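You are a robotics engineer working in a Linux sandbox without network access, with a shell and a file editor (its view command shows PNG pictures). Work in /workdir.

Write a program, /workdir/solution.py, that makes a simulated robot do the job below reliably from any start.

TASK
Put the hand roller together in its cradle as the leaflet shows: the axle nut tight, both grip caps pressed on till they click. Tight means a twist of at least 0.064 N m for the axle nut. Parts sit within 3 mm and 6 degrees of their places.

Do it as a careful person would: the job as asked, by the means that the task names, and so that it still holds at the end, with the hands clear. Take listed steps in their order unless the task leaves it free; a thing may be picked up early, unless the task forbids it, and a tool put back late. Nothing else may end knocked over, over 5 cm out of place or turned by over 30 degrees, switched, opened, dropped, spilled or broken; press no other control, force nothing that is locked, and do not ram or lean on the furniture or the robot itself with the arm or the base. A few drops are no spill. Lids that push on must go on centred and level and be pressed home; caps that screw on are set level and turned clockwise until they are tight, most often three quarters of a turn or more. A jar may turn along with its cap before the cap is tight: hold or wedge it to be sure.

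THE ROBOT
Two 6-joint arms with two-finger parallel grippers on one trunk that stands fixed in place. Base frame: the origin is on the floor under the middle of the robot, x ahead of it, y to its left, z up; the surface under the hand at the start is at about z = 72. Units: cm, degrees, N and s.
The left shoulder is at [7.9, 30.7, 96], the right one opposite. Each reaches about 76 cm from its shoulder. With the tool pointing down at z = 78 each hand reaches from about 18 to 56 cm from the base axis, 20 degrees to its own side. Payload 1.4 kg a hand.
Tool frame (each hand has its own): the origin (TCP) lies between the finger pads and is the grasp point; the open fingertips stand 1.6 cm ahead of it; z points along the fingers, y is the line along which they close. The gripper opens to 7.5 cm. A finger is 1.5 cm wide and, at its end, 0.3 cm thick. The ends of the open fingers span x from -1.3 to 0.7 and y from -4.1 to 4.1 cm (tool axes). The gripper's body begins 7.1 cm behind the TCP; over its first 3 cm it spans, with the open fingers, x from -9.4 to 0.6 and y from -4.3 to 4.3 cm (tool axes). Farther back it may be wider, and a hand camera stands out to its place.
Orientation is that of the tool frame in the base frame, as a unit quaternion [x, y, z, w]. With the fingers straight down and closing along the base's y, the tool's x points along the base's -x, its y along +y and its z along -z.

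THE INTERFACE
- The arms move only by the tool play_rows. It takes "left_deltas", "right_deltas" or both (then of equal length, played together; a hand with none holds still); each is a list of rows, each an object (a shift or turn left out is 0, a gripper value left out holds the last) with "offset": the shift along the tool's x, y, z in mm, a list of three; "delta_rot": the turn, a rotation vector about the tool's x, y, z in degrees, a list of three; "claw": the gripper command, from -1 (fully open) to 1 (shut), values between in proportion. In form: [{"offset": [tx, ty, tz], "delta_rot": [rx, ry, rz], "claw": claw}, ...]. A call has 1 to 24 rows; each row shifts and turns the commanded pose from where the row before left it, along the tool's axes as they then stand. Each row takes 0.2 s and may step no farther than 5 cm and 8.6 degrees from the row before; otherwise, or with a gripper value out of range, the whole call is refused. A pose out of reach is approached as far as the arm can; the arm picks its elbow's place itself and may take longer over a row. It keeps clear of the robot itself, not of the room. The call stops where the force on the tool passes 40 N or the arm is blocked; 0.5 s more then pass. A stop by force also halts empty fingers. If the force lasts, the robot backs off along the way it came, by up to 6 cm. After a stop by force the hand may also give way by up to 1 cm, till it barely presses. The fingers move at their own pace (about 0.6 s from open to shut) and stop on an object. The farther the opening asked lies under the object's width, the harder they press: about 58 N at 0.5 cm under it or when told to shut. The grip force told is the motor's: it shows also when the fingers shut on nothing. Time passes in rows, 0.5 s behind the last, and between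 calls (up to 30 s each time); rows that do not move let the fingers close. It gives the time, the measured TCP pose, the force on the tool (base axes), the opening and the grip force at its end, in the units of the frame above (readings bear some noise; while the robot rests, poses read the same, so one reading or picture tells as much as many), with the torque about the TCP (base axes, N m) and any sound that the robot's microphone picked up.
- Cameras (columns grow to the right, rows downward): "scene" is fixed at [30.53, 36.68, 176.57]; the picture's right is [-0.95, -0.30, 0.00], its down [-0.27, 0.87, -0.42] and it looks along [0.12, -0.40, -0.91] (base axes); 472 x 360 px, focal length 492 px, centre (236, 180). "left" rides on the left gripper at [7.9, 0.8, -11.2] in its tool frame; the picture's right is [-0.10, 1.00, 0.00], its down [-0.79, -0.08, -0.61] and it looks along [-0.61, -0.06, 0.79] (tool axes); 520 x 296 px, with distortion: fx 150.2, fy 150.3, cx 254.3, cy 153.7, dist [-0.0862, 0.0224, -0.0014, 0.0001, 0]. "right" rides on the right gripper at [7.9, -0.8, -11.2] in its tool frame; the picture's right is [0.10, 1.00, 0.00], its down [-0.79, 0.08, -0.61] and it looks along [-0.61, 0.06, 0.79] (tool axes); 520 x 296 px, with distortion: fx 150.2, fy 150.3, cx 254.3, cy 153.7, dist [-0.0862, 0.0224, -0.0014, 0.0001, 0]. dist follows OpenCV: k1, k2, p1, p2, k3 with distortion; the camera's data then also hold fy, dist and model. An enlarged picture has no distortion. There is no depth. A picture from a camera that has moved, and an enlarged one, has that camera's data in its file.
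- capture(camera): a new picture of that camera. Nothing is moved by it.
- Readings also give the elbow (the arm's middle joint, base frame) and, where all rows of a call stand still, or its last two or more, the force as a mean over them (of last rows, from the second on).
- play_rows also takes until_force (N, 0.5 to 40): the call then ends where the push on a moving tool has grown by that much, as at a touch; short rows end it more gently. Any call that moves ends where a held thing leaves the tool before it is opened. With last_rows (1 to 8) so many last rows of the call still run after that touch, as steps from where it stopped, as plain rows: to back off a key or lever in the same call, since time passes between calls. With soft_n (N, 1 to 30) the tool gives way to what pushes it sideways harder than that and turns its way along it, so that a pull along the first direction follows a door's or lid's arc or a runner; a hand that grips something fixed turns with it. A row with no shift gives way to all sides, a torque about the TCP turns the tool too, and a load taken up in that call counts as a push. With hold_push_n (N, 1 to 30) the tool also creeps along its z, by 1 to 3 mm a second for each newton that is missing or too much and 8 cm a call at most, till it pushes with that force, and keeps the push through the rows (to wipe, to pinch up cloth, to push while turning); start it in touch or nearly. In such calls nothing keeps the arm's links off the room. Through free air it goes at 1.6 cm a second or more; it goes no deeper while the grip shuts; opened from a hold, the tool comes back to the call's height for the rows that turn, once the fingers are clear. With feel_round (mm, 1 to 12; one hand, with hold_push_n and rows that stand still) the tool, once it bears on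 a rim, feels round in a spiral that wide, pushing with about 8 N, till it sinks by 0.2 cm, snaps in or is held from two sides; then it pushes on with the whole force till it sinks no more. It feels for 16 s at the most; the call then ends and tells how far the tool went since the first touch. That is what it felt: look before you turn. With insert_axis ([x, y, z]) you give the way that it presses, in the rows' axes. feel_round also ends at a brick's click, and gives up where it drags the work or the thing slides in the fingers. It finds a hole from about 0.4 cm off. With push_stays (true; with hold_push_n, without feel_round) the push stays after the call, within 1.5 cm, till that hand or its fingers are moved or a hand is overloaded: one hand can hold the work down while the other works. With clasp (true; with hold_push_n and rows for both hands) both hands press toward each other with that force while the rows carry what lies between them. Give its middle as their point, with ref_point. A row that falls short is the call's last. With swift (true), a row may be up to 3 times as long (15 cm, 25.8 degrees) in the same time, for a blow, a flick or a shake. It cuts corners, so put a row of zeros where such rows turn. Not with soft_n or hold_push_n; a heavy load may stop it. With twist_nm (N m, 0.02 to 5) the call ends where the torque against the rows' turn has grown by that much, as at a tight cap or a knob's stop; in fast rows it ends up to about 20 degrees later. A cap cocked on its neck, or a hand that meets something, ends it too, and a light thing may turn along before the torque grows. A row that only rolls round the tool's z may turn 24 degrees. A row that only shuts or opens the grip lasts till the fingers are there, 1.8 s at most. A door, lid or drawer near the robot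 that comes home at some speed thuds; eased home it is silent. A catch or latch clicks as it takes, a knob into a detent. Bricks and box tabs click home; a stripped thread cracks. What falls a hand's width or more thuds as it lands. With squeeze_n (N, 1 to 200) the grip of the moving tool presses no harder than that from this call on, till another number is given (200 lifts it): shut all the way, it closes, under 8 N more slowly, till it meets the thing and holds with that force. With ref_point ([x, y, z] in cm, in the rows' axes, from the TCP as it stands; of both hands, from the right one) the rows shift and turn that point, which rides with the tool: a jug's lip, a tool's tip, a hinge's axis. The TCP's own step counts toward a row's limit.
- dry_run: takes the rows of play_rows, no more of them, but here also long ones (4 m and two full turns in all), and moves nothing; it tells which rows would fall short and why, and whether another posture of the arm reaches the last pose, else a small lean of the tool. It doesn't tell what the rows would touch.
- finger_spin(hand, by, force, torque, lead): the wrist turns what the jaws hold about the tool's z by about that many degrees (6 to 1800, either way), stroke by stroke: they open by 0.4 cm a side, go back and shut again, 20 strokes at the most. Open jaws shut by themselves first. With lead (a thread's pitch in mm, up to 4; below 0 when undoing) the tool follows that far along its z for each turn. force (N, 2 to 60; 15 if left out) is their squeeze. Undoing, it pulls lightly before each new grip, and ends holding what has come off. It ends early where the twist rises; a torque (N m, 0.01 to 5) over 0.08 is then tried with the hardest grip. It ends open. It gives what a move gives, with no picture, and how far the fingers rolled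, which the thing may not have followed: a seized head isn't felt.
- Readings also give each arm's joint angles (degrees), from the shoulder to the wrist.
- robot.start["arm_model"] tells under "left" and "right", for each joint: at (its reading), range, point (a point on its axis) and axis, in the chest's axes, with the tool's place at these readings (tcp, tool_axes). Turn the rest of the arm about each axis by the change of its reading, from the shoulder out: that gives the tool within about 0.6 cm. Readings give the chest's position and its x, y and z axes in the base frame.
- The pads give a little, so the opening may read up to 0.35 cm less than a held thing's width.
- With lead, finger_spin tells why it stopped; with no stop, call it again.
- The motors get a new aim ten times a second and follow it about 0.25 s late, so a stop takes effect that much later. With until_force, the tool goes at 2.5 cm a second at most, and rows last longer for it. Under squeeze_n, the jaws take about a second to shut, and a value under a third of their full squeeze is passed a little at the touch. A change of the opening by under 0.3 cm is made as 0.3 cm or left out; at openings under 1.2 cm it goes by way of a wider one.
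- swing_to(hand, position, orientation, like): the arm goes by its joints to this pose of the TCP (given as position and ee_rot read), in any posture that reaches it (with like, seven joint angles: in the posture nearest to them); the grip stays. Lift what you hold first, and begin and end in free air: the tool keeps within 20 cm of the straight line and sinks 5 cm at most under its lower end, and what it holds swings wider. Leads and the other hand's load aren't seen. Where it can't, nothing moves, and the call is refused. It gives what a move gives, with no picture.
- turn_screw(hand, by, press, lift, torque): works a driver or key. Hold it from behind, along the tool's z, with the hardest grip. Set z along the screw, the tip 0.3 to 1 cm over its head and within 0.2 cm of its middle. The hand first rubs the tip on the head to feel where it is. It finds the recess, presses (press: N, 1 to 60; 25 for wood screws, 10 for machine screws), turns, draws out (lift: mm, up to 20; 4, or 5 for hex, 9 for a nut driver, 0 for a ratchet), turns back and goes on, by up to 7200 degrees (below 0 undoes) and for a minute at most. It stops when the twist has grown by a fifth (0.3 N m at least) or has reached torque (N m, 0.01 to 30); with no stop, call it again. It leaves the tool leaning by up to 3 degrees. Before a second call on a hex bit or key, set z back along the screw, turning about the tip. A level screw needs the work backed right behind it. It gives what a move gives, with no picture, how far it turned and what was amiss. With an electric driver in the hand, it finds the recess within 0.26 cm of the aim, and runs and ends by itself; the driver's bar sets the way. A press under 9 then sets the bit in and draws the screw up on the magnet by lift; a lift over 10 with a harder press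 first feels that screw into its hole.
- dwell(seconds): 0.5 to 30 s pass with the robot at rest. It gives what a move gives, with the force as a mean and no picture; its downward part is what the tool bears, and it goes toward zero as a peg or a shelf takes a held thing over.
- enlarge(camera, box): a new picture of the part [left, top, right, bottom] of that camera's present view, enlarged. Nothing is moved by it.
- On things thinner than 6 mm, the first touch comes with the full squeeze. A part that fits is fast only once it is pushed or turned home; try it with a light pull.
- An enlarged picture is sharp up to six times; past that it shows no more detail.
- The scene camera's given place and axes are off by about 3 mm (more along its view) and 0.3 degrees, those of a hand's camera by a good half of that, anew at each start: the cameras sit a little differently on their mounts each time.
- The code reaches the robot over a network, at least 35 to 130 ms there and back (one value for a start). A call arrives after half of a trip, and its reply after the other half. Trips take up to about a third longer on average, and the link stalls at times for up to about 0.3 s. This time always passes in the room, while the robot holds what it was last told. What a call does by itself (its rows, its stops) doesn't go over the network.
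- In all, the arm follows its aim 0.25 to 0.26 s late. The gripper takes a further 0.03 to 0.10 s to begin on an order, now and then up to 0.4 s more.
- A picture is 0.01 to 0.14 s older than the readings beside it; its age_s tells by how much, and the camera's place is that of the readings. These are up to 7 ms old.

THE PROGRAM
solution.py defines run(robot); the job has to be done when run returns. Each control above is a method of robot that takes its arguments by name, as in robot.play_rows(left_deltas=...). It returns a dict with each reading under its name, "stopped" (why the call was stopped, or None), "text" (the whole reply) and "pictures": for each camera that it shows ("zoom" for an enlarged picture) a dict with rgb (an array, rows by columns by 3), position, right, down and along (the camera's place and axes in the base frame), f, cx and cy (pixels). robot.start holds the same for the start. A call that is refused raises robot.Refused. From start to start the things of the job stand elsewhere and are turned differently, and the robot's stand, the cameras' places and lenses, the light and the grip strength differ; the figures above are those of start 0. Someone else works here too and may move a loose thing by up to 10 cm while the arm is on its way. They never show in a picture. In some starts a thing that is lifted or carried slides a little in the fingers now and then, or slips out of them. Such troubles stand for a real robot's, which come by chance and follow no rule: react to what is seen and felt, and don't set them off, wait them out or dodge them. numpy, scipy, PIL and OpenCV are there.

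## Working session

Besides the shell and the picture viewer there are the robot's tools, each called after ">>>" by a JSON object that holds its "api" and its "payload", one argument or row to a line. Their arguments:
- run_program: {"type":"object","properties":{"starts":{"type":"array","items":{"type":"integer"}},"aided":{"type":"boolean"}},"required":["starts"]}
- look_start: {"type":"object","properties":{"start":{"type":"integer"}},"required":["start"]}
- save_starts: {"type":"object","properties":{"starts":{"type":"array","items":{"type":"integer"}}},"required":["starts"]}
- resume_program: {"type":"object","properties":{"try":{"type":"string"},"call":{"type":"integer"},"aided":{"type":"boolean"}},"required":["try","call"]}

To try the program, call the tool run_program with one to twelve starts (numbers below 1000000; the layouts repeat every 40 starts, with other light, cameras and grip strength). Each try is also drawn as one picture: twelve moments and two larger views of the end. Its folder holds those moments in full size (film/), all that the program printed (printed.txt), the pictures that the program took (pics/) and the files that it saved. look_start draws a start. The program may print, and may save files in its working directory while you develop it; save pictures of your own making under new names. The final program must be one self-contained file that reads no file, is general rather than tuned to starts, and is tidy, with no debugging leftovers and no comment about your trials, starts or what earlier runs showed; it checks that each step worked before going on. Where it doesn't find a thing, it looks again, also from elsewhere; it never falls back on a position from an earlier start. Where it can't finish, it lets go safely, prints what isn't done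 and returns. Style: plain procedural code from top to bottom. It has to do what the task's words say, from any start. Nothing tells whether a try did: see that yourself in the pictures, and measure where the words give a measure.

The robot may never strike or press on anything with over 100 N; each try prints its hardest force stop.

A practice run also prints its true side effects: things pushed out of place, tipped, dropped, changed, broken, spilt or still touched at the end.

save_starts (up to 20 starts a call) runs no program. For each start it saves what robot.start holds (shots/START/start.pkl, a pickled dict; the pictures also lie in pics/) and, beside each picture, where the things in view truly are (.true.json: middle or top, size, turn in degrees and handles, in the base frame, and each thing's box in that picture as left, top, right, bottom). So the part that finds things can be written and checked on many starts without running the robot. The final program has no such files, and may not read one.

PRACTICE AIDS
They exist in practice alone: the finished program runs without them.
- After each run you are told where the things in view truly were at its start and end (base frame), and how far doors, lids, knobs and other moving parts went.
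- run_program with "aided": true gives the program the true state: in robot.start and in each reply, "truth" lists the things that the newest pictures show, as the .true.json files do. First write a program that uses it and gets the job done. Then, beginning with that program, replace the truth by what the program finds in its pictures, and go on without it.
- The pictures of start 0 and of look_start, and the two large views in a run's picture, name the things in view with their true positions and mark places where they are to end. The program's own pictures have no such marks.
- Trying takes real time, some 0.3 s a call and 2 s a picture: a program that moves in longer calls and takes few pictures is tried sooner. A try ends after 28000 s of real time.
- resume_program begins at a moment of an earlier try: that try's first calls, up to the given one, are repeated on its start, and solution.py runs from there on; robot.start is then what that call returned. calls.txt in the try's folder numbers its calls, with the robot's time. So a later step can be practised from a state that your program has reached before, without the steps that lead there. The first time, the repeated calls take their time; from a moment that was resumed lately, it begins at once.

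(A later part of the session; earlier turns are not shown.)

```bash
cd /workdir; cat src/g_look.py src/g_search.py
```

```text
# ---------------------------------------------------------------- looking at things

GAZE = 20.0


def middle_of(name):
    return carry(things[name]["T"], SHAPES[things[name]["kind"]]["middle"])


def others_than(*names):
    return [(t["kind"], t["T"]) for name, t in things.items() if name not in names]


def close_up(hand, points):
    """An enlarged picture that just takes in the points."""
    arm = arms[hand]
    lens = dict(T=tool(hand) @ arm["mount"], f=arm["lens"][0], centre=arm["lens"][1])
    pixels = project(lens, points)
    zoom = np.clip(np.min(arm["size"] / (np.ptp(pixels, axis=0) + 14)), 1.3, 6)
    return snap(hand, zoom, lens["T"][:3, 3] + 15 * rays(lens, (pixels.min(0) + pixels.max(0)) / 2))


def corners_of(name):
    return carry(things[name]["T"], SHAPES[things[name]["kind"]]["corners"])


def viewpoints(hand, target, distance, points):
    """Tool poses from which the camera sees the points, with how good each is."""
    eye, cloud, options = arms[hand]["mount"][:3, 3], obstacles(), []
    ray = turn("y", -GAZE) @ UP
    for azimuth in range(-165, 166, 15):
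        for pitch in (-10, 0, 12, 25, 38):
            R = facing(azimuth, pitch)
            T = pose(target - R @ (eye + distance * ray), R)
            room = room_at(hand, T)
            if room > 0.8 and hand_gap(T, 7.5, cloud) > 2:
                hidden = hidden_by(hand_solids(7.5)[:5], T, points, carry(T, eye), 0.5)
                for kind, place in others_than():
                    hidden |= hidden_by(SHAPES[kind]["solids"], place, points, carry(T, eye), -0.1)
                roll = abs(joints_for(hand, T)[0][5])
                options.append((min(room, 2) - 10 * hidden.mean() - 0.04 * abs(pitch - 18) - 0.5 * roll, azimuth, T))
    return options


def two_views(*subjects, distance=21):
    """A wide picture and a close one of each set of points, from each of two sides."""
    points = np.concatenate([s[np.linspace(0, len(s) - 1, 16).astype(int)] for s in subjects])
    target, pairs = (points.min(0) + points.max(0)) / 2, []
    for hand in HANDS:
        options = viewpoints(hand, target, distance, points)
        pairs += [(a[0] + b[0] + 0.12 * min(b[1] - a[1], 75) + 3 * (not arms[hand]["parked"]), hand, a[2], b[2])
                  for a in options for b in options if 0 < b[1] - a[1] <= 90]
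    if not pairs:
        raise Trouble("no place to look from")
    _, hand, *poses = max(pairs, key=lambda pair: pair[0])
    views = []
    for T in sorted(poses, key=lambda T: angle_between(T[:3, 0], tool(hand)[:3, 0])):
        travel(hand, T)
        if arms[hand]["width"] < 7:
            open_to(hand, 7.5)
        views += [look(hand, 1.6, target)] + [close_up(hand, subject) for subject in subjects]
    return views


def refit(name, views, shift, degrees, reach=0.2, axes=None):
    """Pose of a thing from pictures, the share of its edges found, and the covariance."""
    kind, T = things[name]["kind"], things[name]["T"]
    spread = spread_of(shift, degrees, np.eye(3) if axes is None else axes)
    if SHAPES[kind]["round"]:
        level = np.eye(6) - np.outer(np.r_[0, 0, 0, T[:3, 2]], np.r_[0, 0, 0, T[:3, 2]]) * 0.999
        spread = level @ spread @ level
    squash = np.eye(4)
    for arm in arms.values():
        if arm["held"] == name and kind == "sleeve":
            squash[1, 1] = min((arm["width"] - 0.03) / 3.76, 1)
    T, share, cov = fit_shape(views, SHAPES[kind], T @ squash, spread, others_than(name, "fixtures"), reach)
    return T @ inverse(squash), share, cov


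# ---------------------------------------------------------------- finding the mat

CRADLED = pose([5.5, 6.0, 0.0], turn("z", -90))


def sight_from(hand, place, pitch):
    """A wide picture, its camera's pose by the mat's grid and outline, and where that puts the mat."""
    goal = within_limits(hand, joints_for(hand, read_of(hand, pose(place, facing(0, pitch))))[0])
    follow(hand, sweep(hand, arms[hand]["read"], goal) + [goal])
    if not arms[hand]["calibrated"]:
        open_to(hand, 4.5)
        arms[hand]["calibrated"] = calibrate_mount(hand)
        open_to(hand, 7.5)
    view = snap(hand, 1.25, carry(tool(hand), [0, 0, 12.0]))
    rough = grid_search(view, 8.8)
    if rough is None:
        return None
    middle = np.r_[mat_middle(view, rough), 0]
    fit = grid_fit(view, shifted(rough, -middle), spread_of(1.0, 2.0))
    dbg_keep(view, 'sight')
    middle = middle - twist_between(view["T"], rough, view["tool"][:3, 3])[:3] * [1, 1, 0]
    return fit and dict(view=view, fit=fit, middle=middle, read=arms[hand]["read"])


def first_sights(hand):
    """Looks for the mat, then from over its own end of it, until two sights agree."""
    side, sights = 1 if hand == "left" else -1, []
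    arms[hand]["parked"] = False
    for x, y, height in ((38, 22, 20), (42, 14, 17), (34, 26, 17), (46, 24, 19), (40, 30, 15), (36, 18, 22)):
        place = np.array([x, y * side, height], float)
        if sights:
            place = np.minimum(sights[-1]["middle"] + [x - 52, (y + 14) * side, 16], [44, 99, 16])
        sight = sight_from(hand, place, 10 if sights else 0)
        dbg('sight', hand, place, sight and sight["middle"])
        for earlier in sights if sight else []:
            if np.linalg.norm(sight["middle"] - earlier["middle"]) < 1.3:
                return earlier, sight
        sights += [sight] if sight else []
    raise Trouble("the mat cannot be seen")


def find_mat():
    sights = first_sights("left") + first_sights("right")
    middle = np.mean([sight["middle"] for sight in sights], 0)
    world["origin"] = world["origin"] + middle
    for sight in sights:
        hand = sight["view"]["hand"]
        fade_rest(hand, 20)
        arms[hand]["read"] = shifted(sight["read"], -middle)
        learn_from(dict(hand=hand, tool=tool(hand), T=tool(hand) @ arms[hand]["mount"]), sight["fit"])
    dbg('boot', world["origin"])
    things.update(frame=dict(kind="frame", T=CRADLED), fixtures=dict(kind="fixtures", T=np.eye(4)))


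def overview(shift):
    """Pictures from high above spots all over the mat, shifted along it, the nearer hand taking each."""
    views = []
    spots = [(x, y + shift) for k, y in enumerate(range(35, -36, -14)) for x in ((3, -14), (-14, 3))[k % 2]]
    for hand in sorted(HANDS, key=lambda hand: arms[hand]["parked"]):
        for x, y in spots:
            if (y + world["origin"][1] > 0) != (hand == "left"):
                continue
            target, options = np.array([x, y, 0.0]), []
            for pitch in range(-12, 40, 6):
                for azimuth in range(-45, 46, 15):
                    for distance in (28, 32):
                        R = facing(azimuth, pitch)
                        T = pose(target - R @ (arms[hand]["mount"][:3, 3] + distance * turn("y", -12) @ UP), R)
                        points = carry(T, hand_points(7.5))
                        if room_at(hand, T) > 1.5 and points[:, 2].min() > 12 and free_space(points) > 2:
                            options.append((abs(pitch + 3) + 0.2 * abs(azimuth) + distance, len(options), T))
            if options:
                travel(hand, min(options)[2])
                views.append(look(hand, 2.1, target))
                dbg_keep(views[-1], 'survey')
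    return views
# ---------------------------------------------------------------- finding the parts
# The pictures' edges are laid on level planes, where the outline of each kind of part is
# sought in each stance and direction.  The best matches are then fitted and compared.

CELL, LEVEL, WAYS = 0.2, 0.25, 12
FIELD_CORNER, FIELD_SIZE = np.array([-33.0, -55.0]), (305, 550)
BUSHES = ("lower bush", "upper bush")
TINTS = dict(sleeve=((-1.1, 1.05, -0.1), (0.45, 0.3, 0.15)), core=((-0.2, 0.25, 0.05), (0.5, 0.35, 0.2)),
             grip=((-0.45, 0.8, 0.28), (0.4, 0.17, 0.14)), arm=((-0.1, 0.42, 0.03), (0.8, 0.17, 0.17)),
             bush=((0.35, 0.4, 0.0), (0.4, 0.15, 0.14)), nut=((-0.35, 0.62, 0.65), (0.55, 0.25, 0.27)),
             cap=((-0.85, 0.38, 0.0), (0.45, 0.2, 0.15)))


def edge_layers(view, known):
    """The picture's unexplained edges as they fall on the mat's plane round the camera, a layer for each direction."""
    eye = view["T"][:3, 3]
    pixels = project(view, np.dstack([*np.mgrid[-260:260, -260:260] * 0.1, np.zeros((520, 520))]) + eye * [1, 1, 0])
    fingers = [(finger + [0, view["width"] / 2, 0]) * [1, side, 1] for finger in FINGER for side in (1, -1)]
    solids = [carry(view["tool"], finger) for finger in fingers] + [carry(T, s) for kind, T in known for s in SHAPES[kind]["pieces"]]
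    free = np.ones(view["teal"].shape, np.uint8)
    for solid in solids:
        cv2.fillConvexPoly(free, cv2.convexHull(project(view, solid).astype(np.int32)), 0)
    shown = sample(cv2.erode(free, np.ones((7, 7), np.uint8), borderValue=0).astype(np.float32), pixels)
    gx, gy = np.gradient(sample(np.log(light_of(view) ** 0.45 + 0.1), pixels), axis=(0, 1))
    twice = np.sum(gy * gy - gx * gx, 2) - 2j * np.sum(gx * gy, 2)
    strength = np.clip((np.sqrt(np.abs(twice)) - 0.02) / 0.045, 0, 1) * shown * (1 - sample(view["inner"], pixels))
    lengthwise = np.maximum(-np.cos(np.angle(twice)), 0) ** 2
    long_lines = np.clip(3 * (strength * lengthwise).sum(1) / (shown.sum(1) + 100) - 0.6, 0, 1)
    strength *= 1 - cv2.dilate(long_lines[:, None], np.ones((3, 1), np.uint8)) * lengthwise
    turned = (np.angle(twice)[None] - 2 * np.pi * np.arange(WAYS)[:, None, None] / WAYS).astype(np.float32)
    return eye, shown, strength * np.maximum(np.cos(turned), 0) ** 3


def edge_field(layers, level, way):
    """How clearly the views agree on an edge at a height and in a direction, cell by cell."""
    total, count = 0, 0.7
    for eye, shown, strengths in layers:
        scale = 10 * eye[2] / (eye[2] - level * LEVEL)
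        x, y = (FIELD_CORNER - eye[:2]) * scale + 260
        M = np.array([[scale * CELL, 0, y], [0, scale * CELL, x]])
        seen, strength = (cv2.warpAffine(image, M, FIELD_SIZE[::-1], flags=cv2.INTER_LINEAR | cv2.WARP_INVERSE_MAP)
                          for image in (shown, strengths[way]))
        total, count = total + strength, count + seen
    return total / count


def outline_matches(layers, fields, kind, T):
    """How well the outline of a part turned and raised as T matches, shifted to each cell."""
    points, tangents = own_edges(SHAPES[kind], carry(inverse(T), 100 * UP))
    points, tangents = carry(T, points), tangents @ T[:3, :3].T
    level = np.nonzero(np.abs(tangents[:, 2]) < 0.8)[0]
    level = level[::len(level) // 70 + 1]
    score = np.zeros((FIELD_SIZE[0] - 100, FIELD_SIZE[1] - 100), np.float32)
    for (x, y, z), tangent in zip(points[level], tangents[level]):
        key = (round(z / LEVEL), round(heading(tangent) * WAYS / 180) % WAYS)
        if key not in fields:
            fields[key] = edge_field(layers, *key)
        i, j = 50 + round(x / CELL), 50 + round(y / CELL)
        score += fields[key][i:i + score.shape[0], j:j + score.shape[1]]
    return score / len(level)


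def likely_poses(layers, fields, kind, stance, count):
    """The best matches for a kind of part in one stance."""
    upright = SHAPES[kind]["round"] and abs(stance[2, 2]) > 0.99
    length = np.ptp(SHAPES[kind]["corners"], axis=0).max()
    yaws = [0] if upright else np.arange(0, 360 if kind in ("arm", "bush", "cap") else 180, min(50 / length, 20))
    poses = [pose(z * UP, turn("z", yaw)) @ stance for yaw in yaws for z in (TABLE, 0) + (0.7, 1.4) * (kind == "arm")]
    best, which = 0, 0
    for k, T in enumerate(poses):
        score = outline_matches(layers, fields, kind, T)
        best, which = np.maximum(best, score), np.where(score > best, k, which)
    peaks = np.argwhere(best == cv2.dilate(best, np.ones((9, 9), np.uint8)))
    peaks = peaks[np.argsort(-best[tuple(peaks.T)])[:count]]
    return [shifted(poses[which[tuple(peak)]], np.r_[FIELD_CORNER + CELL * (peak + 50), 0]) for peak in peaks]


def tint_of(views, kind, T, known):
    """The colour of a part's upper side against the mat's: brightness, redness and yellowness, as logarithms."""
    shape, colours = SHAPES[kind], []
    points = carry(T, shape["skin"] + 0.15 * unit(shape["middle"] - shape["skin"]))
    for view in views:
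        seen = unhidden(view, points, known)
        if seen.sum() > 10 and view["inner"].sum() > 2000:
            mat = np.median(view["rgb"][view["inner"] > 0], 0)
            colours.append(np.log((sample(view["rgb"], project(view, points[seen])[None])[0] + 10.0) / (mat + 10)))
    red, green, blue = np.concatenate(colours).T if colours else np.zeros((3, 1))
    return np.median([green, red - green, green - blue], 1)


def support_gap(kind, T, known):
    """How far a part would hang in the air, or below zero, lie inside the mat or something else."""
    points = carry(T, np.r_[SHAPES[kind]["corners"], SHAPES[kind]["skin"]])
    return min([above_ground(points)] + [part_gap(other, place, points) for other, place in known])


def weigh_up(views, kind, T, known):
    """A rough pose fitted to the pictures, and before it, how well edges, colour and support bear it out."""
    views = [view for view in views if in_picture(view, carry(T, SHAPES[kind]["corners"])).mean() > 0.3]
    for reach in (0.45, 0.25):
        T, share, _ = fit_shape(views, SHAPES[kind], T, spread_of(0.35, 8), known, reach)
    usual, play = TINTS[kind]
    strange = np.maximum(np.abs(tint_of(views, kind, T, known) - usual) / play - 1, 0).sum()
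    return share - 0.3 * strange - 0.6 * max(abs(support_gap(kind, T, known)) - 0.12, 0), T


def best_of(matches):
    return max(matches, key=lambda match: match[0])


def polish(views, kind, match, known, rounds):
    """Tries poses close to a match for as long as it is not convincing."""
    for _ in range(rounds):
        if match[0] > 0.85:
            break
        sway = np.radians(12 if SHAPES[kind]["round"] else 5)
        T = twisted(match[1], world["dice"].normal(0, [0.15] * 3 + [sway] * 3), carry(match[1], SHAPES[kind]["middle"]))
        match = best_of([match, weigh_up(views, kind, T, known)])
    return match


def search(views, names):
    """Finds these parts anew in the pictures; those that are not seen are forgotten."""
    for name in names:
        things.pop(name, None)
    views = [view for view in views if view["fixed"]]
    layers, fields = [edge_layers(view, others_than()) for view in views], {}
    for name in sorted(names, key=lambda name: list(TINTS).index(STEPS[name]["kind"])) if views else []:
        kind, known, match = STEPS[name]["kind"], others_than(), (-1.0, None)
        for stance in sorted(STANCES[kind], key=lambda T: tilt_between(kind, T, STEPS[name]["seat"]) > 45):
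            if match[0] < 0.75:
                guesses = likely_poses(layers, fields, kind, stance, 6 if SHAPES[kind]["round"] else 3)
                found = best_of([weigh_up(views, kind, T, known) for T in guesses])
                match = best_of([match, polish(views, kind, found, known, 8 * (0.35 < found[0] < 0.75))])
        dbg('search', name, match[0], show(match[1]))
        if match[0] > 0.55:
            things[name] = dict(kind=kind, T=match[1])
    if all(name in things and name in names for name in BUSHES) and things[BUSHES[0]]["T"][2, 2] < things[BUSHES[1]]["T"][2, 2]:
        things[BUSHES[0]], things[BUSHES[1]] = things[BUSHES[1]], things[BUSHES[0]]


def levelled(kind, T):
    """A pose made exact where the part plainly rests on the mat or the table in one of its stances."""
    for stance in STANCES[kind]:
        for turned in GRASPS[kind]["turns"]:
            up = (T @ turned)[:3, :3] @ stance[2, :3]
            if angle_between(up, UP) < (5 if SHAPES[kind]["round"] else 1.5):
                flat = twisted(T, np.r_[0, 0, 0, np.cross(up, UP)], carry(T, SHAPES[kind]["middle"]))
                gap = above_ground(carry(flat, SHAPES[kind]["corners"]))
                return shifted(flat, -gap * UP) if abs(gap) < 0.15 else T
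    return T


def look_closely(name):
    """Takes a loose part's exact pose from two sides; where it is not there, gives the wide pictures taken."""
    kind, known, middle = things[name]["kind"], others_than(name), middle_of(name)
    views = two_views(middle + (corners_of(name) - middle) + 0.7 * unit(corners_of(name) - middle))
    guesses, ground = [things[name]["T"]], middle * [1, 1, 0] - above_ground(middle[None] * [1, 1, 0]) * UP
    for stance in STANCES[kind] if kind in ("bush", "nut", "cap") else []:
        guesses += [pose(ground, turn("z", yaw)) @ stance for yaw in range(0, 360 if abs(stance[2, 2]) < 0.9 else 1, 30)]
    close = [view for view in views if "fixed" not in view]
    worth, T = polish(close, kind, best_of([weigh_up(close, kind, T, known) for T in guesses]), known, 16)
    dbg('closely', name, worth, show(T), '->', show(levelled(kind, T)))
    for view in close: dbg_keep(view, 'closely', name, T)
    if worth < 0.5:
        return [view for view in views if "fixed" in view]
    things[name]["T"] = levelled(kind, T)
    return None


def locate(name):
    """Finds a loose part: where it was, else near there, else anywhere, with views from ever new places."""
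    for shift in (0, 4, -4):
        for _ in range(2):
            if name in things:
                views = look_closely(name)
                if views is None:
                    return
                search(views, [name])
        if name not in things or not shift:
            search(overview(shift), [other for other in STEPS if other not in world["fitted"]])
    if name not in things or look_closely(name) is not None:
        raise Trouble("the %s is nowhere to be seen" % name)
```

```bash
cd /workdir; cat src/h_hands.py src/i_nut.py src/k_job.py
```

```text
# ---------------------------------------------------------------- picking up and putting on

SQUEEZE = dict(bush=30, core=20, sleeve=2, nut=15, cap=12, grip=40, arm=55)


def moved_with(name, T, plan):
    """Takes a part's new pose, and moves the planned grasp along."""
    plan["start"] = T @ inverse(things[name]["T"]) @ plan["start"]
    things[name]["T"] = T


def pick_up(name, plan):
    hand, kind = plan["hand"], things[name]["kind"]
    travel(hand, shifted(plan["start"] @ plan["grasp"], 3 * UP))
    open_to(hand, plan["width"] + FINGER_ROOM)
    look(hand, 1.6, middle_of(name))
    view = close_up(hand, corners_of(name))
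    T, share, _ = refit(name, [view], (0.2, 0.2, 0.02), (0.5, 0.5, 2), 0.3)
    dbg('hover', name, share, twist_between(things[name]["T"], T) * 10)
    dbg_keep(view, 'hover', name, T)
    if share < 0.5:
        raise Trouble("the %s is not where it was" % name)
    moved_with(name, T, plan)
    goal = plan["start"] @ plan["grasp"]
    for height, sideways in ((1.6, 0.15), (0.5, 0.1), (0, 0.1)):
        glide(hand, shifted(goal, height * UP))
        settle(hand, shifted(goal, height * UP), np.array([[0, 0, 1.2]]), sideways, 0.08 + 0.2 * height)
    dbg('at grasp', twist_between(goal, tool(hand)) * 10, arms[hand]["force"])
    shut(hand, SQUEEZE[kind])
    dbg('shut', arms[hand]["width"], world["reply"][hand + "_grip_force"], arms[hand]["force"])
    look(hand, 1.6, middle_of(name))
    things[name]["T"], arms[hand]["held"] = plan["start"], name
    view = close_up(hand, corners_of(name))
    T, share, _ = refit(name, [view], (0.15, 0.15, 0.04), (0.5, 0.5, 2), 0.25)
    dbg('in fingers', share, twist_between(things[name]["T"], T) * 10, (inverse(tool(hand)) @ T)[:3, 3])
    dbg_keep(view, 'shut', name, T)
    arms[hand].update(hold=inverse(tool(hand)) @ T, held_width=arms[hand]["width"])
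    rise(hand, 3)
    check_hold(hand)


def check_hold(hand):
    """Looks whether the part is still in the fingers, and follows it if it has slid."""
    arm = arms[hand]
    name = arm["held"]
    if arm["width"] < arm["held_width"] - 0.6:
        raise Trouble("the %s has slipped out of the fingers" % name)
    now, was = tool(hand), tool(hand) @ arm["hold"]
    things[name]["T"] = was
    view, fits = close_up(hand, corners_of(name)), []
    for slide, swing in [(0, 0), (0.2, 0), (0.4, 0), (0.1, 6), (0.1, -6), (0.3, 12), (0.3, -12)]:
        things[name]["T"] = twisted(was, np.r_[-slide * UP, np.radians(swing) * now[:3, 1]], carry(now, [0, 0, 1]))
        fits.append(refit(name, [view], (0.1, 0.03, 0.1), (0.5, 3, 0.5), 0.25, now[:3, :3]))
        if fits[-1][1] > 0.72:
            break
    T, share, _ = max(fits, key=lambda fit: fit[1] + 0.12 * (fit is fits[0]))
    change = twist_between(was, T, carry(was, SHAPES[things[name]["kind"]]["middle"]))
    dbg('hold', len(fits), share, change[:3] @ now[:3, :3] * 10, np.degrees(change[3:] @ now[:3, :3]), arm["width"])
    dbg_keep(view, 'hold', name, T)
    if share < 0.4:
        raise Trouble("the %s has shifted too far in the fingers" % name)
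    if np.linalg.norm(change[:3]) > 0.03 or np.linalg.norm(change[3:]) > 0.015:
        arm["hold"] = inverse(now) @ T
    things[name]["T"] = now @ arm["hold"]


def heights_over(hand, goal, points):
    return (carry(tool(hand), points) - carry(goal, points))[:, 2]


def lower(hand, goal, points, to, step):
    """Sinks along the vertical through a pose to a height over it; tells whether it got there without catching."""
    lag = -0.5
    for _ in range(60):
        height = heights_over(hand, goal, points).mean()
        if height < to + 0.06:
            return True
        down = np.clip(height - to, 0.15, step if lag < 0.25 else 0.2)
        nudge(hand, shifted(goal, height * UP), points, 0.35, down)
        sunk = height - heights_over(hand, goal, points).mean()
        lag = max(0.0 if sunk > 0.08 else -0.5, min(lag + down - sunk, 0.3 if sunk > 0.08 else 9))
        dbg('   low %.2f lag %.2f' % (height - sunk, lag), (carry(tool(hand), points) - carry(goal, points))[:, :2].ravel() * 10, arms[hand]["force"], arms[hand]["width"])
        if lag > 0.7 or arms[hand]["force"][2] > 6:
            break
    return False


def line_up(hand, goal, points, within):
    for _ in range(3):
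        settle(hand, goal, points, within, 0.15)
        look(hand, 1.6)
        if misses(hand, goal, points)[0] < within + 0.02:
            break
    dbg('lined up', misses(hand, goal, points))


def next_try(caught, window):
    """The offset at which a part most likely goes on, after the offsets at which it has caught."""
    offsets = np.mgrid[-20:21, -20:21].transpose(1, 2, 0) * 0.02
    belief = (1 + np.sum(offsets ** 2, -1) / 0.12 ** 2) ** -2.5
    for offset in caught:
        belief *= 1 - 0.7 * np.exp(-(np.linalg.norm(offsets - offset, axis=-1) / window) ** 4)
    return offsets.reshape(-1, 2)[cv2.GaussianBlur(belief, (0, 0), np.hypot(window / 2, 0.02) / 0.02).argmax()]


def feed(hand, seat, holes, gate):
    """Takes the held part through a gate: lines up over it, and backs off to try beside it where it catches."""
    arm, places, caught = arms[hand], carry(seat, holes), []
    entry, passed, window = gate
    for count in range(14):
        swing = (0, 0, 0.012, -0.012)[count % 4] * (len(holes) > 1)
        goal = twisted(seat, np.r_[next_try(caught, window), 0, 0, 0, swing], places.mean(0)) @ inverse(arm["hold"])
        points = carry(arm["hold"], holes)
        if lower(hand, goal, points, entry + 0.5, 0.6):
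            line_up(hand, shifted(goal, (entry + 0.3) * UP), points, max(window / 2, 0.05))
            lower(hand, goal, points, passed, 0.2)
        check_hold(hand)
        miss = carry(tool(hand) @ arm["hold"], holes) - places
        if miss[:, 2].max() < passed + 0.2:
            return
        dbg('caught at', miss.ravel(), next_try(caught, window))
        caught.append(miss[:, :2].mean(0))
        glide(hand, shifted(tool(hand), 1.1 * UP))
    raise Trouble("the %s does not go on" % arm["held"])


def slide_home(hand, seat, ledge):
    """Opens the fingers a little, and rattles the part between them for as long as it hangs on the axle's ledge."""
    arm = arms[hand]
    name = arm["held"]
    things[name]["T"] = tool(hand) @ arm["hold"]
    open_to(hand, arm["held_width"] + 0.55)
    here = arm["read"]
    ways = np.array([here[:3, 1], unit(np.cross(here[:3, 1], UP))])
    for count in range(14):
        if (things[name]["T"] - seat)[2, 3] < ledge - 0.4:
            return True
        view = close_up(hand, corners_of(name))
        T, share, _ = refit(name, [view], 0.15, 3, 0.3)
        dbg('hangs?', share, show(T), (T - seat)[2, 3])
        dbg_keep(view, 'hangs', name, T)
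        if share < 0.55:
            return True
        things[name]["T"] = T
        angles = np.radians(45) * np.arange(1, 21) * (-1) ** count
        play(hand, [shifted(here, [0.55 * np.sin(a), 0.35 * (count % 3 > 0) * np.cos(a)] @ ways) for a in angles] + [here] * 2)
    return False


def put_on(hand, seat, holes, gates, stop):
    arm = arms[hand]
    travel(hand, shifted(seat @ inverse(arm["hold"]), (gates[0][0] + 1.6) * UP))
    look(hand, 1.6)
    check_hold(hand)
    for gate in gates:
        feed(hand, seat, holes, gate)
    lower(hand, seat @ inverse(arm["hold"]), carry(arm["hold"], holes), stop, 0.5)


def let_go(hand, lift):
    arm = arms[hand]
    open_to(hand, arm["held_width"] + 1.1)
    arm["held"] = None
    rise(hand, lift)


# ---------------------------------------------------------------- pressing

def press_pose(name, place, width):
    """A hand, its pose and the point of its fingertips for pressing on a place."""
    points = obstacles(name)
    for pitch in np.arange(0, 61, 7.5):
        tip = np.array([0.5 if pitch else -0.05, 0, 1.6])
        poses = np.array([pose(place - facing(a, pitch) @ tip, facing(a, pitch)) for a in range(-180, 180, 10)])
        for hand in sorted(HANDS, key=lambda hand: -room_at(hand, poses).max()):
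            above = pose(0.3 * UP) @ poses
            found = best_usable(hand, above, np.minimum(room_at(hand, pose(3 * UP) @ poses), 3.5) - 0.7, width, 2.5, points)
            if found is not None:
                return hand, shifted(found, -0.3 * UP), tip
    raise Trouble("the %s cannot be pressed" % name)


def bear_down(hand, tip, most):
    """Pushes straight down, harder and harder, until something clicks; tells whether it did."""
    rest = aim = arms[hand]["read"]
    out, trim, clicked = unit((rest[:3, 3] - arm_base(hand)) * [1, 1, 0]), np.zeros(3), False
    for force in np.arange(4, most + 0.1, 4):
        last, aim = aim, straining(hand, rest, tip, trim - force * UP)
        reply = play(hand, line(last, aim, 0.4, 2) + [aim] * 2, start=last)
        felt, clicked = arms[hand]["force"], "click" in reply["text"]
        dbg('   push', force, felt, twist_between(rest, arms[hand]["read"], carry(rest, tip)) * [10, 10, 10, 57, 57, 57], reply.get("sound"))
        if clicked or reply["stopped"] or felt[2] > most or np.linalg.norm((carry(arms[hand]["read"], tip) - carry(rest, tip))[:2]) > 0.9:
            break
        trim += 0.5 * (felt @ out) * out
    play(hand, line(aim, rest, 0.6, 3), start=aim)
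    return clicked


def press(name, place, width, most):
    hand, goal, tip = press_pose(name, place, width)
    travel(hand, shifted(goal, 2.5 * UP))
    look(hand, 1.6, place)
    open_to(hand, width)
    lower(hand, goal, tip[None], 0.7, 0.6)
    line_up(hand, shifted(goal, 0.5 * UP), tip[None], 0.08)
    lower(hand, goal, tip[None], -1.0, 0.2)
    clicked = bear_down(hand, tip, most)
    rise(hand, 2.5)
    return clicked
# ---------------------------------------------------------------- turning the nut

NUT_OPENING = 3.2


def nut_grasp(azimuth, pitch):
    """The tool's pose, from the middle of the nut's seat, with its fingertips just clear of the side arm."""
    R = facing(azimuth, pitch)
    pad, lowest = [-0.3 - pitch / 300, 0, 1.1 - pitch / 150], [0.55, 0, 1.6]
    return pose(0.12 * UP - R @ pad * [1, 1, 0] - R @ lowest * UP, R)


def nut_strokes(place):
    """The hand, the pitch and the run of azimuths, clockwise, that give the longest stroke."""
    azimuths, points, options = np.arange(170, -171, -5), obstacles("nut", "frame", "arm", "upper bush", "sleeve", "core"), []
    for hand in HANDS:
        for pitch in np.arange(0, 61, 7.5):
            poses = np.array([shifted(nut_grasp(a, pitch), place) for a in azimuths])
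            good = np.minimum(room_at(hand, poses), room_at(hand, pose(2 * UP) @ poses)) > 1
            good[good] = [hand_gap(T, NUT_OPENING, points) > 0.4 for T in poses[good]]
            for run in np.split(np.arange(len(good)), np.nonzero(np.diff(good))[0] + 1):
                if good[run[0]] and len(run) > 4:
                    spare = max(len(run) - 29, 0) // 2
                    run = run[spare:spare + 29]
                    options.append((np.log(len(run)) - pitch / 45 + spare / 100, hand, pitch, azimuths[run].tolist()))
    if not options:
        raise Trouble("the nut cannot be reached")
    return max(options)[1:]
# ---------------------------------------------------------------- the leaflet's steps
# Seats are in the frame's own axes.  A gate is a height over the seat at which a
# hole meets something, a height at which it has passed that, and its play there.
# A press is a point of the seated part with the fingers' opening for it.

def step(kind, seat, holes, gates, presses, stop=0.1, ledge=99.0):
    return dict(kind=kind, seat=seat, holes=carry(inverse(seat), holes), gates=gates, stop=stop, ledge=ledge,
                presses=[(carry(inverse(seat), point), width) for point, width in presses])


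def cap_step(x):
    return step("cap", pose([x, 0, 5.9]), [(x, 0, 5.9)], [(0.9, 0.55, 0.12)], [((x, 0, 7.1), 0)])


STEPS = {
    "lower bush": step("bush", pose([0, 0, 0.3]), [(0, 0, 0.3)], [(9.9, 9.45, 0.09)], [((0, 0, 1), 2.0)], 2.4, 8.5),
    "core": step("core", pose([0, 0, 1]), [(0, 0, 1)], [(9.2, 8.7, 0.45), (0.8, 0.35, 0.12)], [((0, 0, 8), 1.9)]),
    "sleeve": step("sleeve", pose([0, 0, 1]), [(0, 0, 1)], [(9.2, 8.7, 0.8), (7, 6.5, 0.1)], [((0, 0, 8), 3.0)]),
    "upper bush": step("bush", pose([0, 0, 8.7], turn("x", 180)), [(0, 0, 7.2)], [(3, 2.55, 0.09)], [((0, 0, 8.7), 1.4)], ledge=1.6),
    "grip": step("grip", pose([11.2, 0, 3.4]), [(x, 0, 3.4) for x in PIN_AT], [(3.4, 2.9, 0.12)], [((11.2, 0, 5.6), 0)]),
    "arm": step("arm", pose([0, 0, 5.6]), [(0, 0, 8.7)] + [(x, 0, 5.6) for x in PIN_AT], [(1.5, 0.75, 0.12)],
                [((0, 0, 9), 1.2), ((11.2, 0, 5.9), 0)]),
    "nut": step("nut", pose([0, 0, 9]), [(0, 0, 9)], [], []),
    "near cap": cap_step(PIN_AT[0]),
    "far cap": cap_step(PIN_AT[1])}


def seat_of(name):
    seat = things["frame"]["T"] @ STEPS[name]["seat"]
    if name == "sleeve":
        ends = carry(things["core"]["T"], [(0, 0, 0), (0, 0, 7)])
        return shifted(seat, (ends[ends[:, 2].argmax()] - carry(seat, 7 * UP)) * [1, 1, 0])
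    return seat


def inspect_frame():
    """Measures the frame anew, and gives the pictures."""
    tips = [carry(things["frame"]["T"], drum(1.0, z - 1.5, z + 0.5, x)) for x, z in [(0, AXLE_TOP)] + [(x, PIN_TOP) for x in PIN_AT]]
    views = two_views(corners_of("frame"), *tips, distance=22)
    things["frame"]["T"], share, _ = refit("frame", views, (0.1, 0.1, 0.03), (0.2, 0.5, 0.5))
    dbg('frame', share, show(things["frame"]["T"]))
    dbg_keep(views[0], 'two', 'frame', things["frame"]["T"])
    return views


def height_over_seat(name):
    """How far a part stands above its seat, by the fit that explains the pictures best; None if it is not there."""
    seat, step, fits = things["frame"]["T"] @ STEPS[name]["seat"], STEPS[name], []
    things[name]["T"] = seat
    views = inspect_frame()
    seat = things["frame"]["T"] @ step["seat"]
    for height in [*np.arange(0, 1.7, 0.2), step["ledge"]]:
        things[name]["T"] = shifted(seat, height * UP)
        fits.append(refit(name, views, 0.12, 2, 0.25))
    things[name]["T"], share, _ = max(fits, key=lambda fit: fit[1])
    miss = carry(things[name]["T"], step["holes"]) - carry(seat, step["holes"])
    dbg('seated', name, np.array([f[1] for f in fits]), miss.ravel())
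    dbg_keep(views[1 + (name == 'near cap') + 2 * (name == 'far cap')], 'seat', name, things[name]["T"])
    dbg_keep(views[5 + (name == 'near cap') + 2 * (name == 'far cap')], 'seat', name, things[name]["T"])
    return miss[:, 2].max() if share > 0.5 and np.abs(miss[:, :2]).max() < 0.35 else None


def fetch(name):
    """Picks a part up for its seat; gives the hand, the seat as turned for that grasp, and the holes."""
    step = STEPS[name]
    lift = step["gates"][0][0] + 1.6 - step["stop"] if step["gates"] else 2.8
    plan = plan_carry(name, things[name]["T"], shifted(seat_of(name), step["stop"] * UP), lift)
    dbg('PLAN', name, plan["hand"], (plan["start"] @ plan["grasp"])[:3, 2], (plan["end"] @ plan["grasp"])[:3, 2])
    pick_up(name, plan)
    seat = shifted(plan["end"], -step["stop"] * UP)
    return plan["hand"], seat, carry(inverse(seat) @ seat_of(name), step["holes"])


def fit_part(name):
    step = STEPS[name]
    hand, seat, holes = fetch(name)
    put_on(hand, seat, holes, step["gates"], step["stop"])
    slide_home(hand, seat, step["ledge"])
    let_go(hand, max(2.5, 11.5 - tool(hand)[2, 3]))
    for most in (8, 16, 28, None):
        height = height_over_seat(name)
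        if height is None:
            raise Trouble("the %s is not on the frame" % name)
        if height < 0.15:
            return
        for point, width in step["presses"] if most else []:
            press(name, carry(things[name]["T"], point), width, 32 if step["kind"] == "cap" else most)
    raise Trouble("the %s does not go down to its seat" % name)
```

```bash
cd /workdir; for f in lib main1 sim truth view t_det ed; do echo "# --- $f"; cat dev/$f.py; done; cat dev/log.sh; cat solution.py
```

```text
# --- lib
import glob, pickle, sys, time
for _f in sorted(glob.glob('/workdir/src/[a-y]_*.py')):
    exec(compile(open(_f).read(), _f, 'exec'), globals())
np.set_printoptions(precision=2,suppress=True,linewidth=170)
from sheet import sheet
LOG=[]
KEEP=('rgb','T','f','centre','hand','tool','width','fixed')
def keep(v,**tags):
    LOG.append({k:v[k] for k in KEEP if k in v}|tags); return v
def save(): pickle.dump(LOG+[dict(tag='end',truth=list(TRUTH.values()),looks=LOOKS,origin=world['origin'])],open('log.pkl','wb'))
def revive(v):
    return make_view(dict(rgb=v['rgb'],f=v['f'],cx=v['centre'][0]+.5,cy=v['centre'][1]+.5),v['T'])|v
def load(run): return [revive(v) if 'rgb' in v else v for v in pickle.load(open(f'/workdir/runs/{run}/log.pkl','rb'))]
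def rectify(v,o,a,b,ra,rb,res):
    """picture on the plane o + s a + t b; s to the right, t upward"""
    s=np.arange(ra[0],ra[1],res);t=np.arange(rb[1],rb[0],-res)
    P=np.array(o,float)+s[None,:,None]*np.array(a,float)+t[:,None,None]*np.array(b,float)
    im=cv2.remap(v['rgb'],project(v,P).astype(np.float32),None,cv2.INTER_CUBIC)
    for k in np.arange(np.ceil(ra[0]*2),ra[1]*2)/2:
        x=int(round((k-ra[0])/res)); cv2.line(im,(x,im.shape[0]-8),(x,im.shape[0]),(255,255,0),1)
        if k%1==0: cv2.putText(im,'%g'%k,(x-5,im.shape[0]-11),0,0.38,(255,255,0))
    for k in np.arange(np.ceil(rb[0]*2),rb[1]*2)/2:
        y=int(round((rb[1]-k)/res)); cv2.line(im,(0,y),(8,y),(255,255,0),1)
        if k%1==0: cv2.putText(im,'%g'%k,(10,y+4),0,0.38,(255,255,0))
    return im
def dbg(*a): print('%5.0f'%world['reply'].get('time',0),*[('%.2f'%x if isinstance(x,(float,np.floating)) else np.array(x) if isinstance(x,tuple) else x) for x in a],flush=True)
def dbg_keep(v,tag,name=None,T=None):
    keep(v,tag=tag,name=name,fit=T,things={k:dict(t) for k,t in things.items()},time=world['reply'].get('time',0),held=arms[v['hand']]['held'])
def goto(hand,T):
    c=read_of(hand,T); assert room_left(hand,c)>0,(T,joints_for(hand,c))
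    r=play(hand,sweep(hand,arms[hand]['read'],c)+[c])
    if r['stopped']: print('STOP',r['stopped'])
TRUTH={}
def dbg_reply(reply):
    world["reply"] = {**world.get("reply", {}), **reply}
    odd=[l for l in (reply.get('text') or '').split('\n') if l.strip() and not l.startswith(('time:','left_','right_','chest'))]
    odd=[l for l in odd if 'picture' not in l and 'zoom' not in l and 'joints allow' not in l and 'of its own' not in l]
    if odd: dbg('NOTE',getattr(world.get('robot'),'n',0),' | '.join(odd)[:300])
    for t in reply.get('truth') or []: TRUTH[(t['name'],)+tuple(np.round(np.array(t['centre'][:2])/2))]=t
LOOKS=[]
def dbg_look(view,fit): LOOKS.append(np.r_[world['reply'].get('time',0),twist_between(view["T"], fit[0], view["tool"][:3, 3])*[10,10,10,57,57,57]])
def dbg_unfixed(view):
    if not view['fixed']: dbg('UNFIXED'); dbg_keep(view,'unfixed')
def boot(robot):
    wake(robot); find_mat()
def draw(v,things,s=2,others=(),hand=False,crop=None):
    im=cv2.resize(v['rgb'],None,fx=s,fy=s,interpolation=cv2.INTER_CUBIC); im=(255*(im/255.)**0.75).astype(np.uint8)
    P=[]
    for kind,T in things:
        sh=SHAPES[kind] if isinstance(kind,str) else kind
        pts,_=shown_edges(v,sh,T,others); P.append(carry(T,pts))
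    if hand: P.append(carry(v['tool'],hand_points(v['width'])))
    for u in (project(v,np.concatenate(P))+0.5)*s-0.5:
        if abs(u).max()<5000: cv2.circle(im,tuple(int(round(x)) for x in u),0 if s<2 else 1,(255,0,255),-1)
    if crop:
        c=((project(v,np.concatenate(P)).mean(0) if len(np.concatenate(P)) else np.array([260,148]))*s).astype(int); w,h=crop
        x=np.clip(c[0]-w//2,0,im.shape[1]-w);y=np.clip(c[1]-h//2,0,im.shape[0]-h); im=im[y:y+h,x:x+w]
    return im
def show(T): return '%s tilt %.1f yaw %.1f'%(T[:3,3],angle_between(T[:3,2],UP),heading(T[:3,0]))
class Counted:
    def __init__(s,robot,n=0): s._r=robot; s.n=n
    def __getattr__(s,k):
        f=getattr(s._r,k)
        if k in('start','Refused'): return f
        def g(*a,**kw):
            r=f(*a,**kw); s.n+=1; return r
        return g
def checkpoint(tag):
    n=world['robot'].n
    pickle.dump(({k:v for k,v in world.items() if k not in('robot','reply','views')},arms,things),open('state_%d.pkl'%n,'wb')); dbg('CHECKPOINT',tag,n)
def restore(robot,run,n):
    w,a,t=pickle.load(open('/workdir/runs/%s/state_%d.pkl'%(run,n),'rb'))
    world.update(w); arms.update(a); things.update(t); world['robot']=Counted(robot,n); world['reply']={}
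    take_in(robot.start)
def dbg_frame(hand):
    n=arms[hand]['held']; things[n]['T']=tool(hand)@arms[hand]['hold']; C=corners_of(n)
    v=close_up(hand,np.r_[C,C-2*UP]); F=things['frame']['T']
    G,s,_=fit_shape([v],SHAPES['frame'],F,spread_of((0.15,.15,.05),0.01),others_than('frame','fixtures'),0.25); dbg_keep(v,'gate','frame',G)
    return 'frame seen %s %.2f'%((G-F)[:3,3]*10,s)
# --- main1
import sys; sys.path.insert(0,'/workdir/dev')
from sim import *
import os,traceback,re
START=int(re.search(r'start(\d+)',os.getcwd()).group(1))
CFG=dict(resume=None,names=list(STEPS)[:6],after=None)
def main(robot):
    if CFG['resume']: restore(robot,*CFG['resume'])
    else:
        boot(Counted(robot))
        things.update(things_from(truth(START%40),np.r_[BOARD[START%40],72.6])); inspect_frame()
    for n in CFG['names']:
        checkpoint(n); fit_part(n)
    checkpoint('end')
    if CFG['after']: CFG['after']()
def run(robot):
    try: main(robot)
    except Exception: traceback.print_exc(file=sys.stdout,limit=-3)
    save(); print(' \n'*1200)
# --- sim
from lib import *
from truth import truth,BOARD
def things_from(tr,origin):
    out={}; caps=0
    for t in tr:
        k=t['name'].split()[-1]
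        if k in('board','leaflet','frame'): continue
        R=turn('z',t['yaw'])@turn('x',t.get('tilt',0) if t.get('tilt',0)>45 else 0)
        name=k
        if k=='bush': name='upper bush' if t.get('tilt',0)>90 else 'lower bush'
        if k=='cap': name=('near cap','far cap')[caps]; caps+=1
        out[name]=dict(kind=k,T=pose(np.array(t['centre'])-origin-R@SHAPES[k]['middle'],R))
    return out
FRAME=pose([5.5,6,0],turn('z',-90))
SEAT={'lower bush':pose([0,0,.3]),'core':pose([0,0,1.]),'sleeve':pose([0,0,1.]),'upper bush':pose([0,0,8.7],turn('x',180)),'grip':pose([11.2,0,3.4]),'arm':pose([0,0,5.6]),'nut':pose([0,0,9.0]),'near cap':pose([7.8,0,5.9]),'far cap':pose([14.6,0,5.9])}
LIFT={'lower bush':9,'core':10.5,'sleeve':10.5,'upper bush':4.5,'grip':4.6,'arm':2.8,'nut':2.6,'near cap':2.4,'far cap':2.4}
def setup(s):
    world.update(origin=np.r_[BOARD[s],72.6],dice=np.random.default_rng(0))
    for h,sd in zip(HANDS,(1,-1)):
        arms[h]=dict(read=pose(np.array([29,41*sd,97])-world['origin'],facing(15*sd)),play=0,model=MODEL_MEAN.copy(),held=None,width=7.5,parked=True)
    things.clear(); things.update(things_from(truth(s),world['origin'])); things['frame']=dict(kind='frame',T=FRAME); things['fixtures']=dict(kind='fixtures',T=np.eye(4))
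def desc(T): 
    return 'dir %s x%.0f'%(T[:3,2],heading(-T[:3,0]))
def short(T): return '%s'%np.round(T[:3,2],2)
if __name__=='__main__':
  for s in map(int,sys.argv[1:]):
    setup(s); print('start',s,BOARD[s])
    for n in SEAT:
        if n not in things: continue
        for hop in range(4):
            t=time.time(); end=shifted(FRAME@SEAT[n],[0,0,2.4 if n=='lower bush' else 0.05])
            try: p,last=plan_way(n,end,LIFT[n]); p['relay']=not last
            except Trouble as e: print(' ',n,'NONE %.1fs'%(time.time()-t)); break
            if p['worth']<-2 or hop: print(' ',n,things[n]['T'][:2,3]+world['origin'][:2],'%.1fs'%(time.time()-t),p['hand'],'%.1f'%p['worth'],short(p['start']@p['grasp']),short(p['end']@p['grasp']),'g',short(p['grasp']),'y',p['grasp'][:3,1],'RELAY '+show(p['end']) if p['relay'] else '')
            if not p['relay']: break
            k=things[n]['kind']; E=p['end']
            c=[(angle_between(st[2,:3],(E@tn)[2,:3]),i,j) for i,st in enumerate(STANCES[k]) for j,tn in enumerate(GRASPS[k]['turns'])]
            a,i,j=min(c); E=E@GRASPS[k]['turns'][j]; u=E[:3,:3]@STANCES[k][i][2,:3]
            R=rot(unit(np.cross(u,UP))*np.radians(a))@E[:3,:3]
            things[n]['T']=shifted(resting(k,R),carry(E,SHAPES[k]['middle'])*[1,1,0])
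        things[n]['T']=FRAME@SEAT[n]
# --- truth
import json,glob,numpy as np
BOARD={0:(52.5,3),1:(47.5,8),2:(37.5,3),5:(37.5,3),3:(57.5,3),4:(47.5,13),17:(47.5,13),6:(57.5,-2),9:(57.5,-2),7:(52.5,13),8:(57.5,-7),10:(42.5,-2),14:(42.5,-2),15:(42.5,-2),11:(52.5,8),16:(52.5,8),18:(52.5,8),12:(52.5,3),19:(52.5,3),13:(47.5,-7)}
def truth(s):
    out=[]
    for f in sorted(glob.glob(f'/workdir/shots/{s}/pics/*.true.json')):
        for t in json.load(open(f))['things']:
            if not any(o['name']==t['name'] and o['centre']==t['centre'] for o in out): out.append(t)
    return out
if __name__=='__main__':
    for s in range(20):
        T=truth(s); b=BOARD[s]
        print(s,'board',np.round(b,1),' | '.join('%s %.0f,%.0f%s%s'%(t['name'].split()[-1],t['centre'][0]-b[0],t['centre'][1]-b[1],' y%d'%t['yaw'] if t['name'] in('side arm','wooden grip') else '',' T%d'%t['tilt'] if t['tilt'] else '') for t in T if t['name'] not in('project board','roller frame')))
# --- view
from lib import *
run=sys.argv[1]; tags=sys.argv[2].split(','); names=sys.argv[3].split(',') if len(sys.argv)>3 and sys.argv[3] else None
L=[v for v in load(run) if v['tag'] in tags and (names is None or v.get('name') in names)]
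if len(sys.argv)>4: L=eval('L[%s]'%sys.argv[4])
ims=[]
for v in L:
    th=[(v['things'][v['name']]['kind'],v['fit'])] if v.get('name') else [(t['kind'],t['T']) for t in v.get('things',{}).values() if t['kind']!='fixtures']
    oth=[(t['kind'],t['T']) for k,t in v.get('things',{}).items() if k not in(v.get('name'),'fixtures')] if v.get('name') else ()
    im=draw(v,th,s=1,others=oth) if th else v['rgb'].copy(); cv2.putText(im,'%s %s %.0f'%(v['tag'],v.get('name'),v.get('time',0)),(3,12),0,0.45,(255,255,0)); ims.append(im)
print(len(ims)); sheet(ims[:12],'/workdir/pics/a.png',3)
# --- t_det
from sim import *
def survey(s):
    L=load('018_start%d'%s); return [v for v in L if v['tag']=='survey' and v['fixed'] and not (s==8 and v['hand']=='right')]
if __name__=='__main__':
  world['reply']={}
  for s in map(int,sys.argv[1:]):
    V=survey(s); setup(s); tr={k:(t['kind'],carry(t['T'],SHAPES[t['kind']]['middle'])) for k,t in things.items()}
    t=time.time(); print('start',s,len(V))
    search(V,list(STEPS))
    print({n:'%.2f'%min([np.linalg.norm(middle_of(n)-p) for kk,p in tr.values() if kk==things[n]['kind']]+[99]) if n in things else None for n in STEPS},'%.0fs'%(time.time()-t))
    pickle.dump(things,open('/workdir/dev/found%d.pkl'%s,'wb'))
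# --- ed
def sub(f,a,b):
    f='/workdir/'+f; s=open(f).read(); assert s.count(a)>=1,(f,a); open(f,'w').write(s.replace(a,b))
def between(f,a,b,new):
    f='/workdir/'+f; s=open(f).read(); i=s.index(a); j=s.index(b,i+1) if b else len(s); open(f,'w').write(s[:i]+new+s[j:])
#!/bin/bash
# log.sh run [grep -v pattern]
grep -v "^$" /workdir/runs/$1/printed.txt | grep -Ev "${2:-   low}" | sed 's/  */ /g; s/\[ /[/g; s/ \]/]/g' | cut -c1-${3:-150}
import sys; sys.path.insert(0,'/workdir/dev')
from main1 import *
def caps():
    rise('left',3); things['nut']['T']=things['frame']['T']@STEPS['nut']['seat']
    inspect_frame()
    for n in ('near cap',):
        step = STEPS[n]
        hand, seat, holes = fetch(n)
        put_on(hand, seat, holes, step["gates"], step["stop"])
        things[n]["T"] = tool(hand) @ arms[hand]["hold"]
        let_go(hand, max(2.5, 11.5 - tool(hand)[2, 3]))
        print(height_over_seat(n))
        press(n, carry(things[n]["T"], step['presses'][0][0]), 0, 28)
        print(height_over_seat(n))
CFG.update(resume=('029_start2',937),names=[],after=caps)
```

```bash
cd /workdir; ls runs/029_start2 | head -20; for r in 027 028 029; do echo "## $r"; cat runs/${r}_start2/solution.py 2>/dev/null; done; dev/log.sh 029_start2 | tail -50
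```

```text
calls.txt
film
film.png
log.pkl
pics
printed.txt
solution.py
state_819.pkl
state_910.pkl
state_919.pkl
state_925.pkl
state_937.pkl
state_943.pkl
state_951.pkl
state_957.pkl
state_963.pkl
state_969.pkl
## 027
import sys; sys.path.insert(0,'/workdir/dev')
from main1 import *
def nut():
    hand,seat,holes=fetch('nut'); arm=arms[hand]
    travel(hand, shifted(seat @ inverse(arm["hold"]), 2.8 * UP)); look(hand,1.6); check_hold(hand)
    goal=seat@inverse(arm['hold']); pts=carry(arm['hold'],holes)
    lower(hand,goal,pts,1.7,0.6); line_up(hand,shifted(goal,1.5*UP),pts,0.04)
    checkpoint('over')
    lower(hand,goal,pts,0.0,0.2); check_hold(hand)
    dbg('nut at',(carry(tool(hand)@arm['hold'],holes)-carry(seat,holes)),world['reply']['text'][-300:])
    checkpoint('on')
CFG.update(resume=('026_start2',659),names=[],after=nut)
## 028
import sys; sys.path.insert(0,'/workdir/dev')
from main1 import *
def nut():
    let_go('left',2.5)
    place=carry(things['frame']['T'],[0,0,9.7]); things['nut']['T']=pose(place)
    hand,pitch,az=nut_strokes(place); print(hand,pitch,az[0],az[-1]); arm=arms[hand]
    travel(hand,shifted(nut_grasp(az[0],pitch),place+2*UP)); open_to(hand,NUT_OPENING); look(hand,1.6)
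    for k in range(8):
        G=shifted(nut_grasp(az[0],pitch),place); pts=carry(inverse(G),[place+.5*UP])
        glide(hand,shifted(G,0.3*UP)); settle(hand,G,pts,0.12,0.1)
        shut(hand,8); w=arm['width']; t0=np.array(world['reply'][hand+'_torque'])
        path=[read_of(hand,shifted(nut_grasp(a,pitch),place-0.2*UP)) for a in az]
        r=play(hand,path,twist_nm=0.12)
        dbg('turned',w,heading(-tool(hand)[:3,0]),carry(tool(hand),pts)[0]-place,r['stopped'],t0,np.array(r[hand+'_torque']),arm['force'],r.get('sound'))
        v=close_up(hand,corners_of('nut')); dbg_keep(v,'nut')
        t=[t for t in world['reply']['truth'] if t['name']=='axle nut'][0]; print('      ',t['centre'],t['yaw'],t['tilt'])
        place[2]=t['centre'][2]-73.1
        open_to(hand,NUT_OPENING)
        a=heading(-tool(hand)[:3,0])
        play(hand,[read_of(hand,shifted(nut_grasp(b,pitch),place+0.6*UP)) for b in az[::-1] if b>a-1])
    print(r['text'][:1500]); checkpoint('turned')
CFG.update(resume=('027_start2',717),names=[],after=nut)
## 029
import sys; sys.path.insert(0,'/workdir/dev')
from main1 import *
def nut():
    place=carry(things['frame']['T'],[0,0,9.4]); things['nut']['T']=pose(place)
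    hand,pitch,az=nut_strokes(place); arm=arms[hand]; extra=0
    for k in range(26):
        G=shifted(nut_grasp(az[0],pitch),place); pts=carry(inverse(G),[place+.5*UP]); n=world['robot'].n
        glide(hand,G); ok=settle(hand,G,pts,0.2,0.12); n=world['robot'].n-n; e=carry(tool(hand),pts)[0]-place-.5*UP
        sq,tw=[(8,.1),(8,.1),(8,.2),(15,.2),(15,.3),(30,.3),(30,.5),(58,.8),(58,2)][extra]
        shut(hand,sq); w=arm['width']
        path=[read_of(hand,shifted(nut_grasp(a,pitch),place-0.2*UP)) for a in az]
        r=play(hand,path,twist_nm=tw)
        v=close_up(hand,corners_of('nut')); dbg_keep(v,'nut')
        t=[t for t in world['reply']['truth'] if t['name']=='axle nut'][0]
        dbg(n,e,sq,tw,w,arm['width'],'to %.0f'%heading(-tool(hand)[:3,0]),r['stopped'],np.array(r[hand+'_torque']),r.get('sound'),t['centre'],t['yaw'])
        place[2]=t['centre'][2]-73.1
        open_to(hand,NUT_OPENING)
        a=heading(-tool(hand)[:3,0])
        play(hand,[read_of(hand,shifted(nut_grasp(b,pitch),place+0.3*UP)) for b in az[::-1] if b>a-1] or [arm['read']])
        if extra or r['stopped'] or k>14: extra+=1; checkpoint('x%d'%extra)
        if extra>8 or r.get('sound'): break
CFG.update(resume=('028_start2',819),names=[],after=nut)
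 
 
 
 
 
 
 
 
 
 
 
 
 
 
 
 
 
 
 
 
 
 
 
 
 
 
 
 
 
 
 
 
 
 
 
 
 
 
 
 
 
 
 
 
 
 
 
 
 
 
```

```bash
cd /workdir; dev/log.sh 027_start2 | tail -30; dev/log.sh 028_start2 | tail -30; dev/log.sh 030_start2 | tail -30; ls runs
```

```text
 
 
 
 
 
 
 
 
 
 
 
 
 
 
 
 
 
 
 
 
 
 
 
 
 
 
 
 
 
 
 
 
 
 
 
 
 
 
 
 
 
 
 
 
 
 
 
 
 
 
 
 
 
 
 
 
 
 
 
 
 
 
 
 
 
 
 
 
 
 
 
 
 
 
 
 
 
 
 
 
 
 
 
 
 
 
 
 
 
 
002_start1
003_start0
004_start0
005_start9
006_start0
006_start1
007_start1
008_start1
009_start1
010_start1
011_start0
011_start1
011_start10
011_start13
011_start14
011_start15
011_start17
011_start2
011_start4
011_start41
011_start44
011_start5
012_start1
013_start1
014_start0
014_start1
014_start10
015_start0
016_start0
017_start0
018_start10
018_start11
018_start13
018_start14
018_start17
018_start2
018_start4
018_start6
018_start8
018_start9
019_start13
020_start13
021_start2
022_start2
023_start2
024_start2
025_start2
026_start2
027_start2
028_start2
029_start2
030_start2
031_start2
032_start2
033_start2
```

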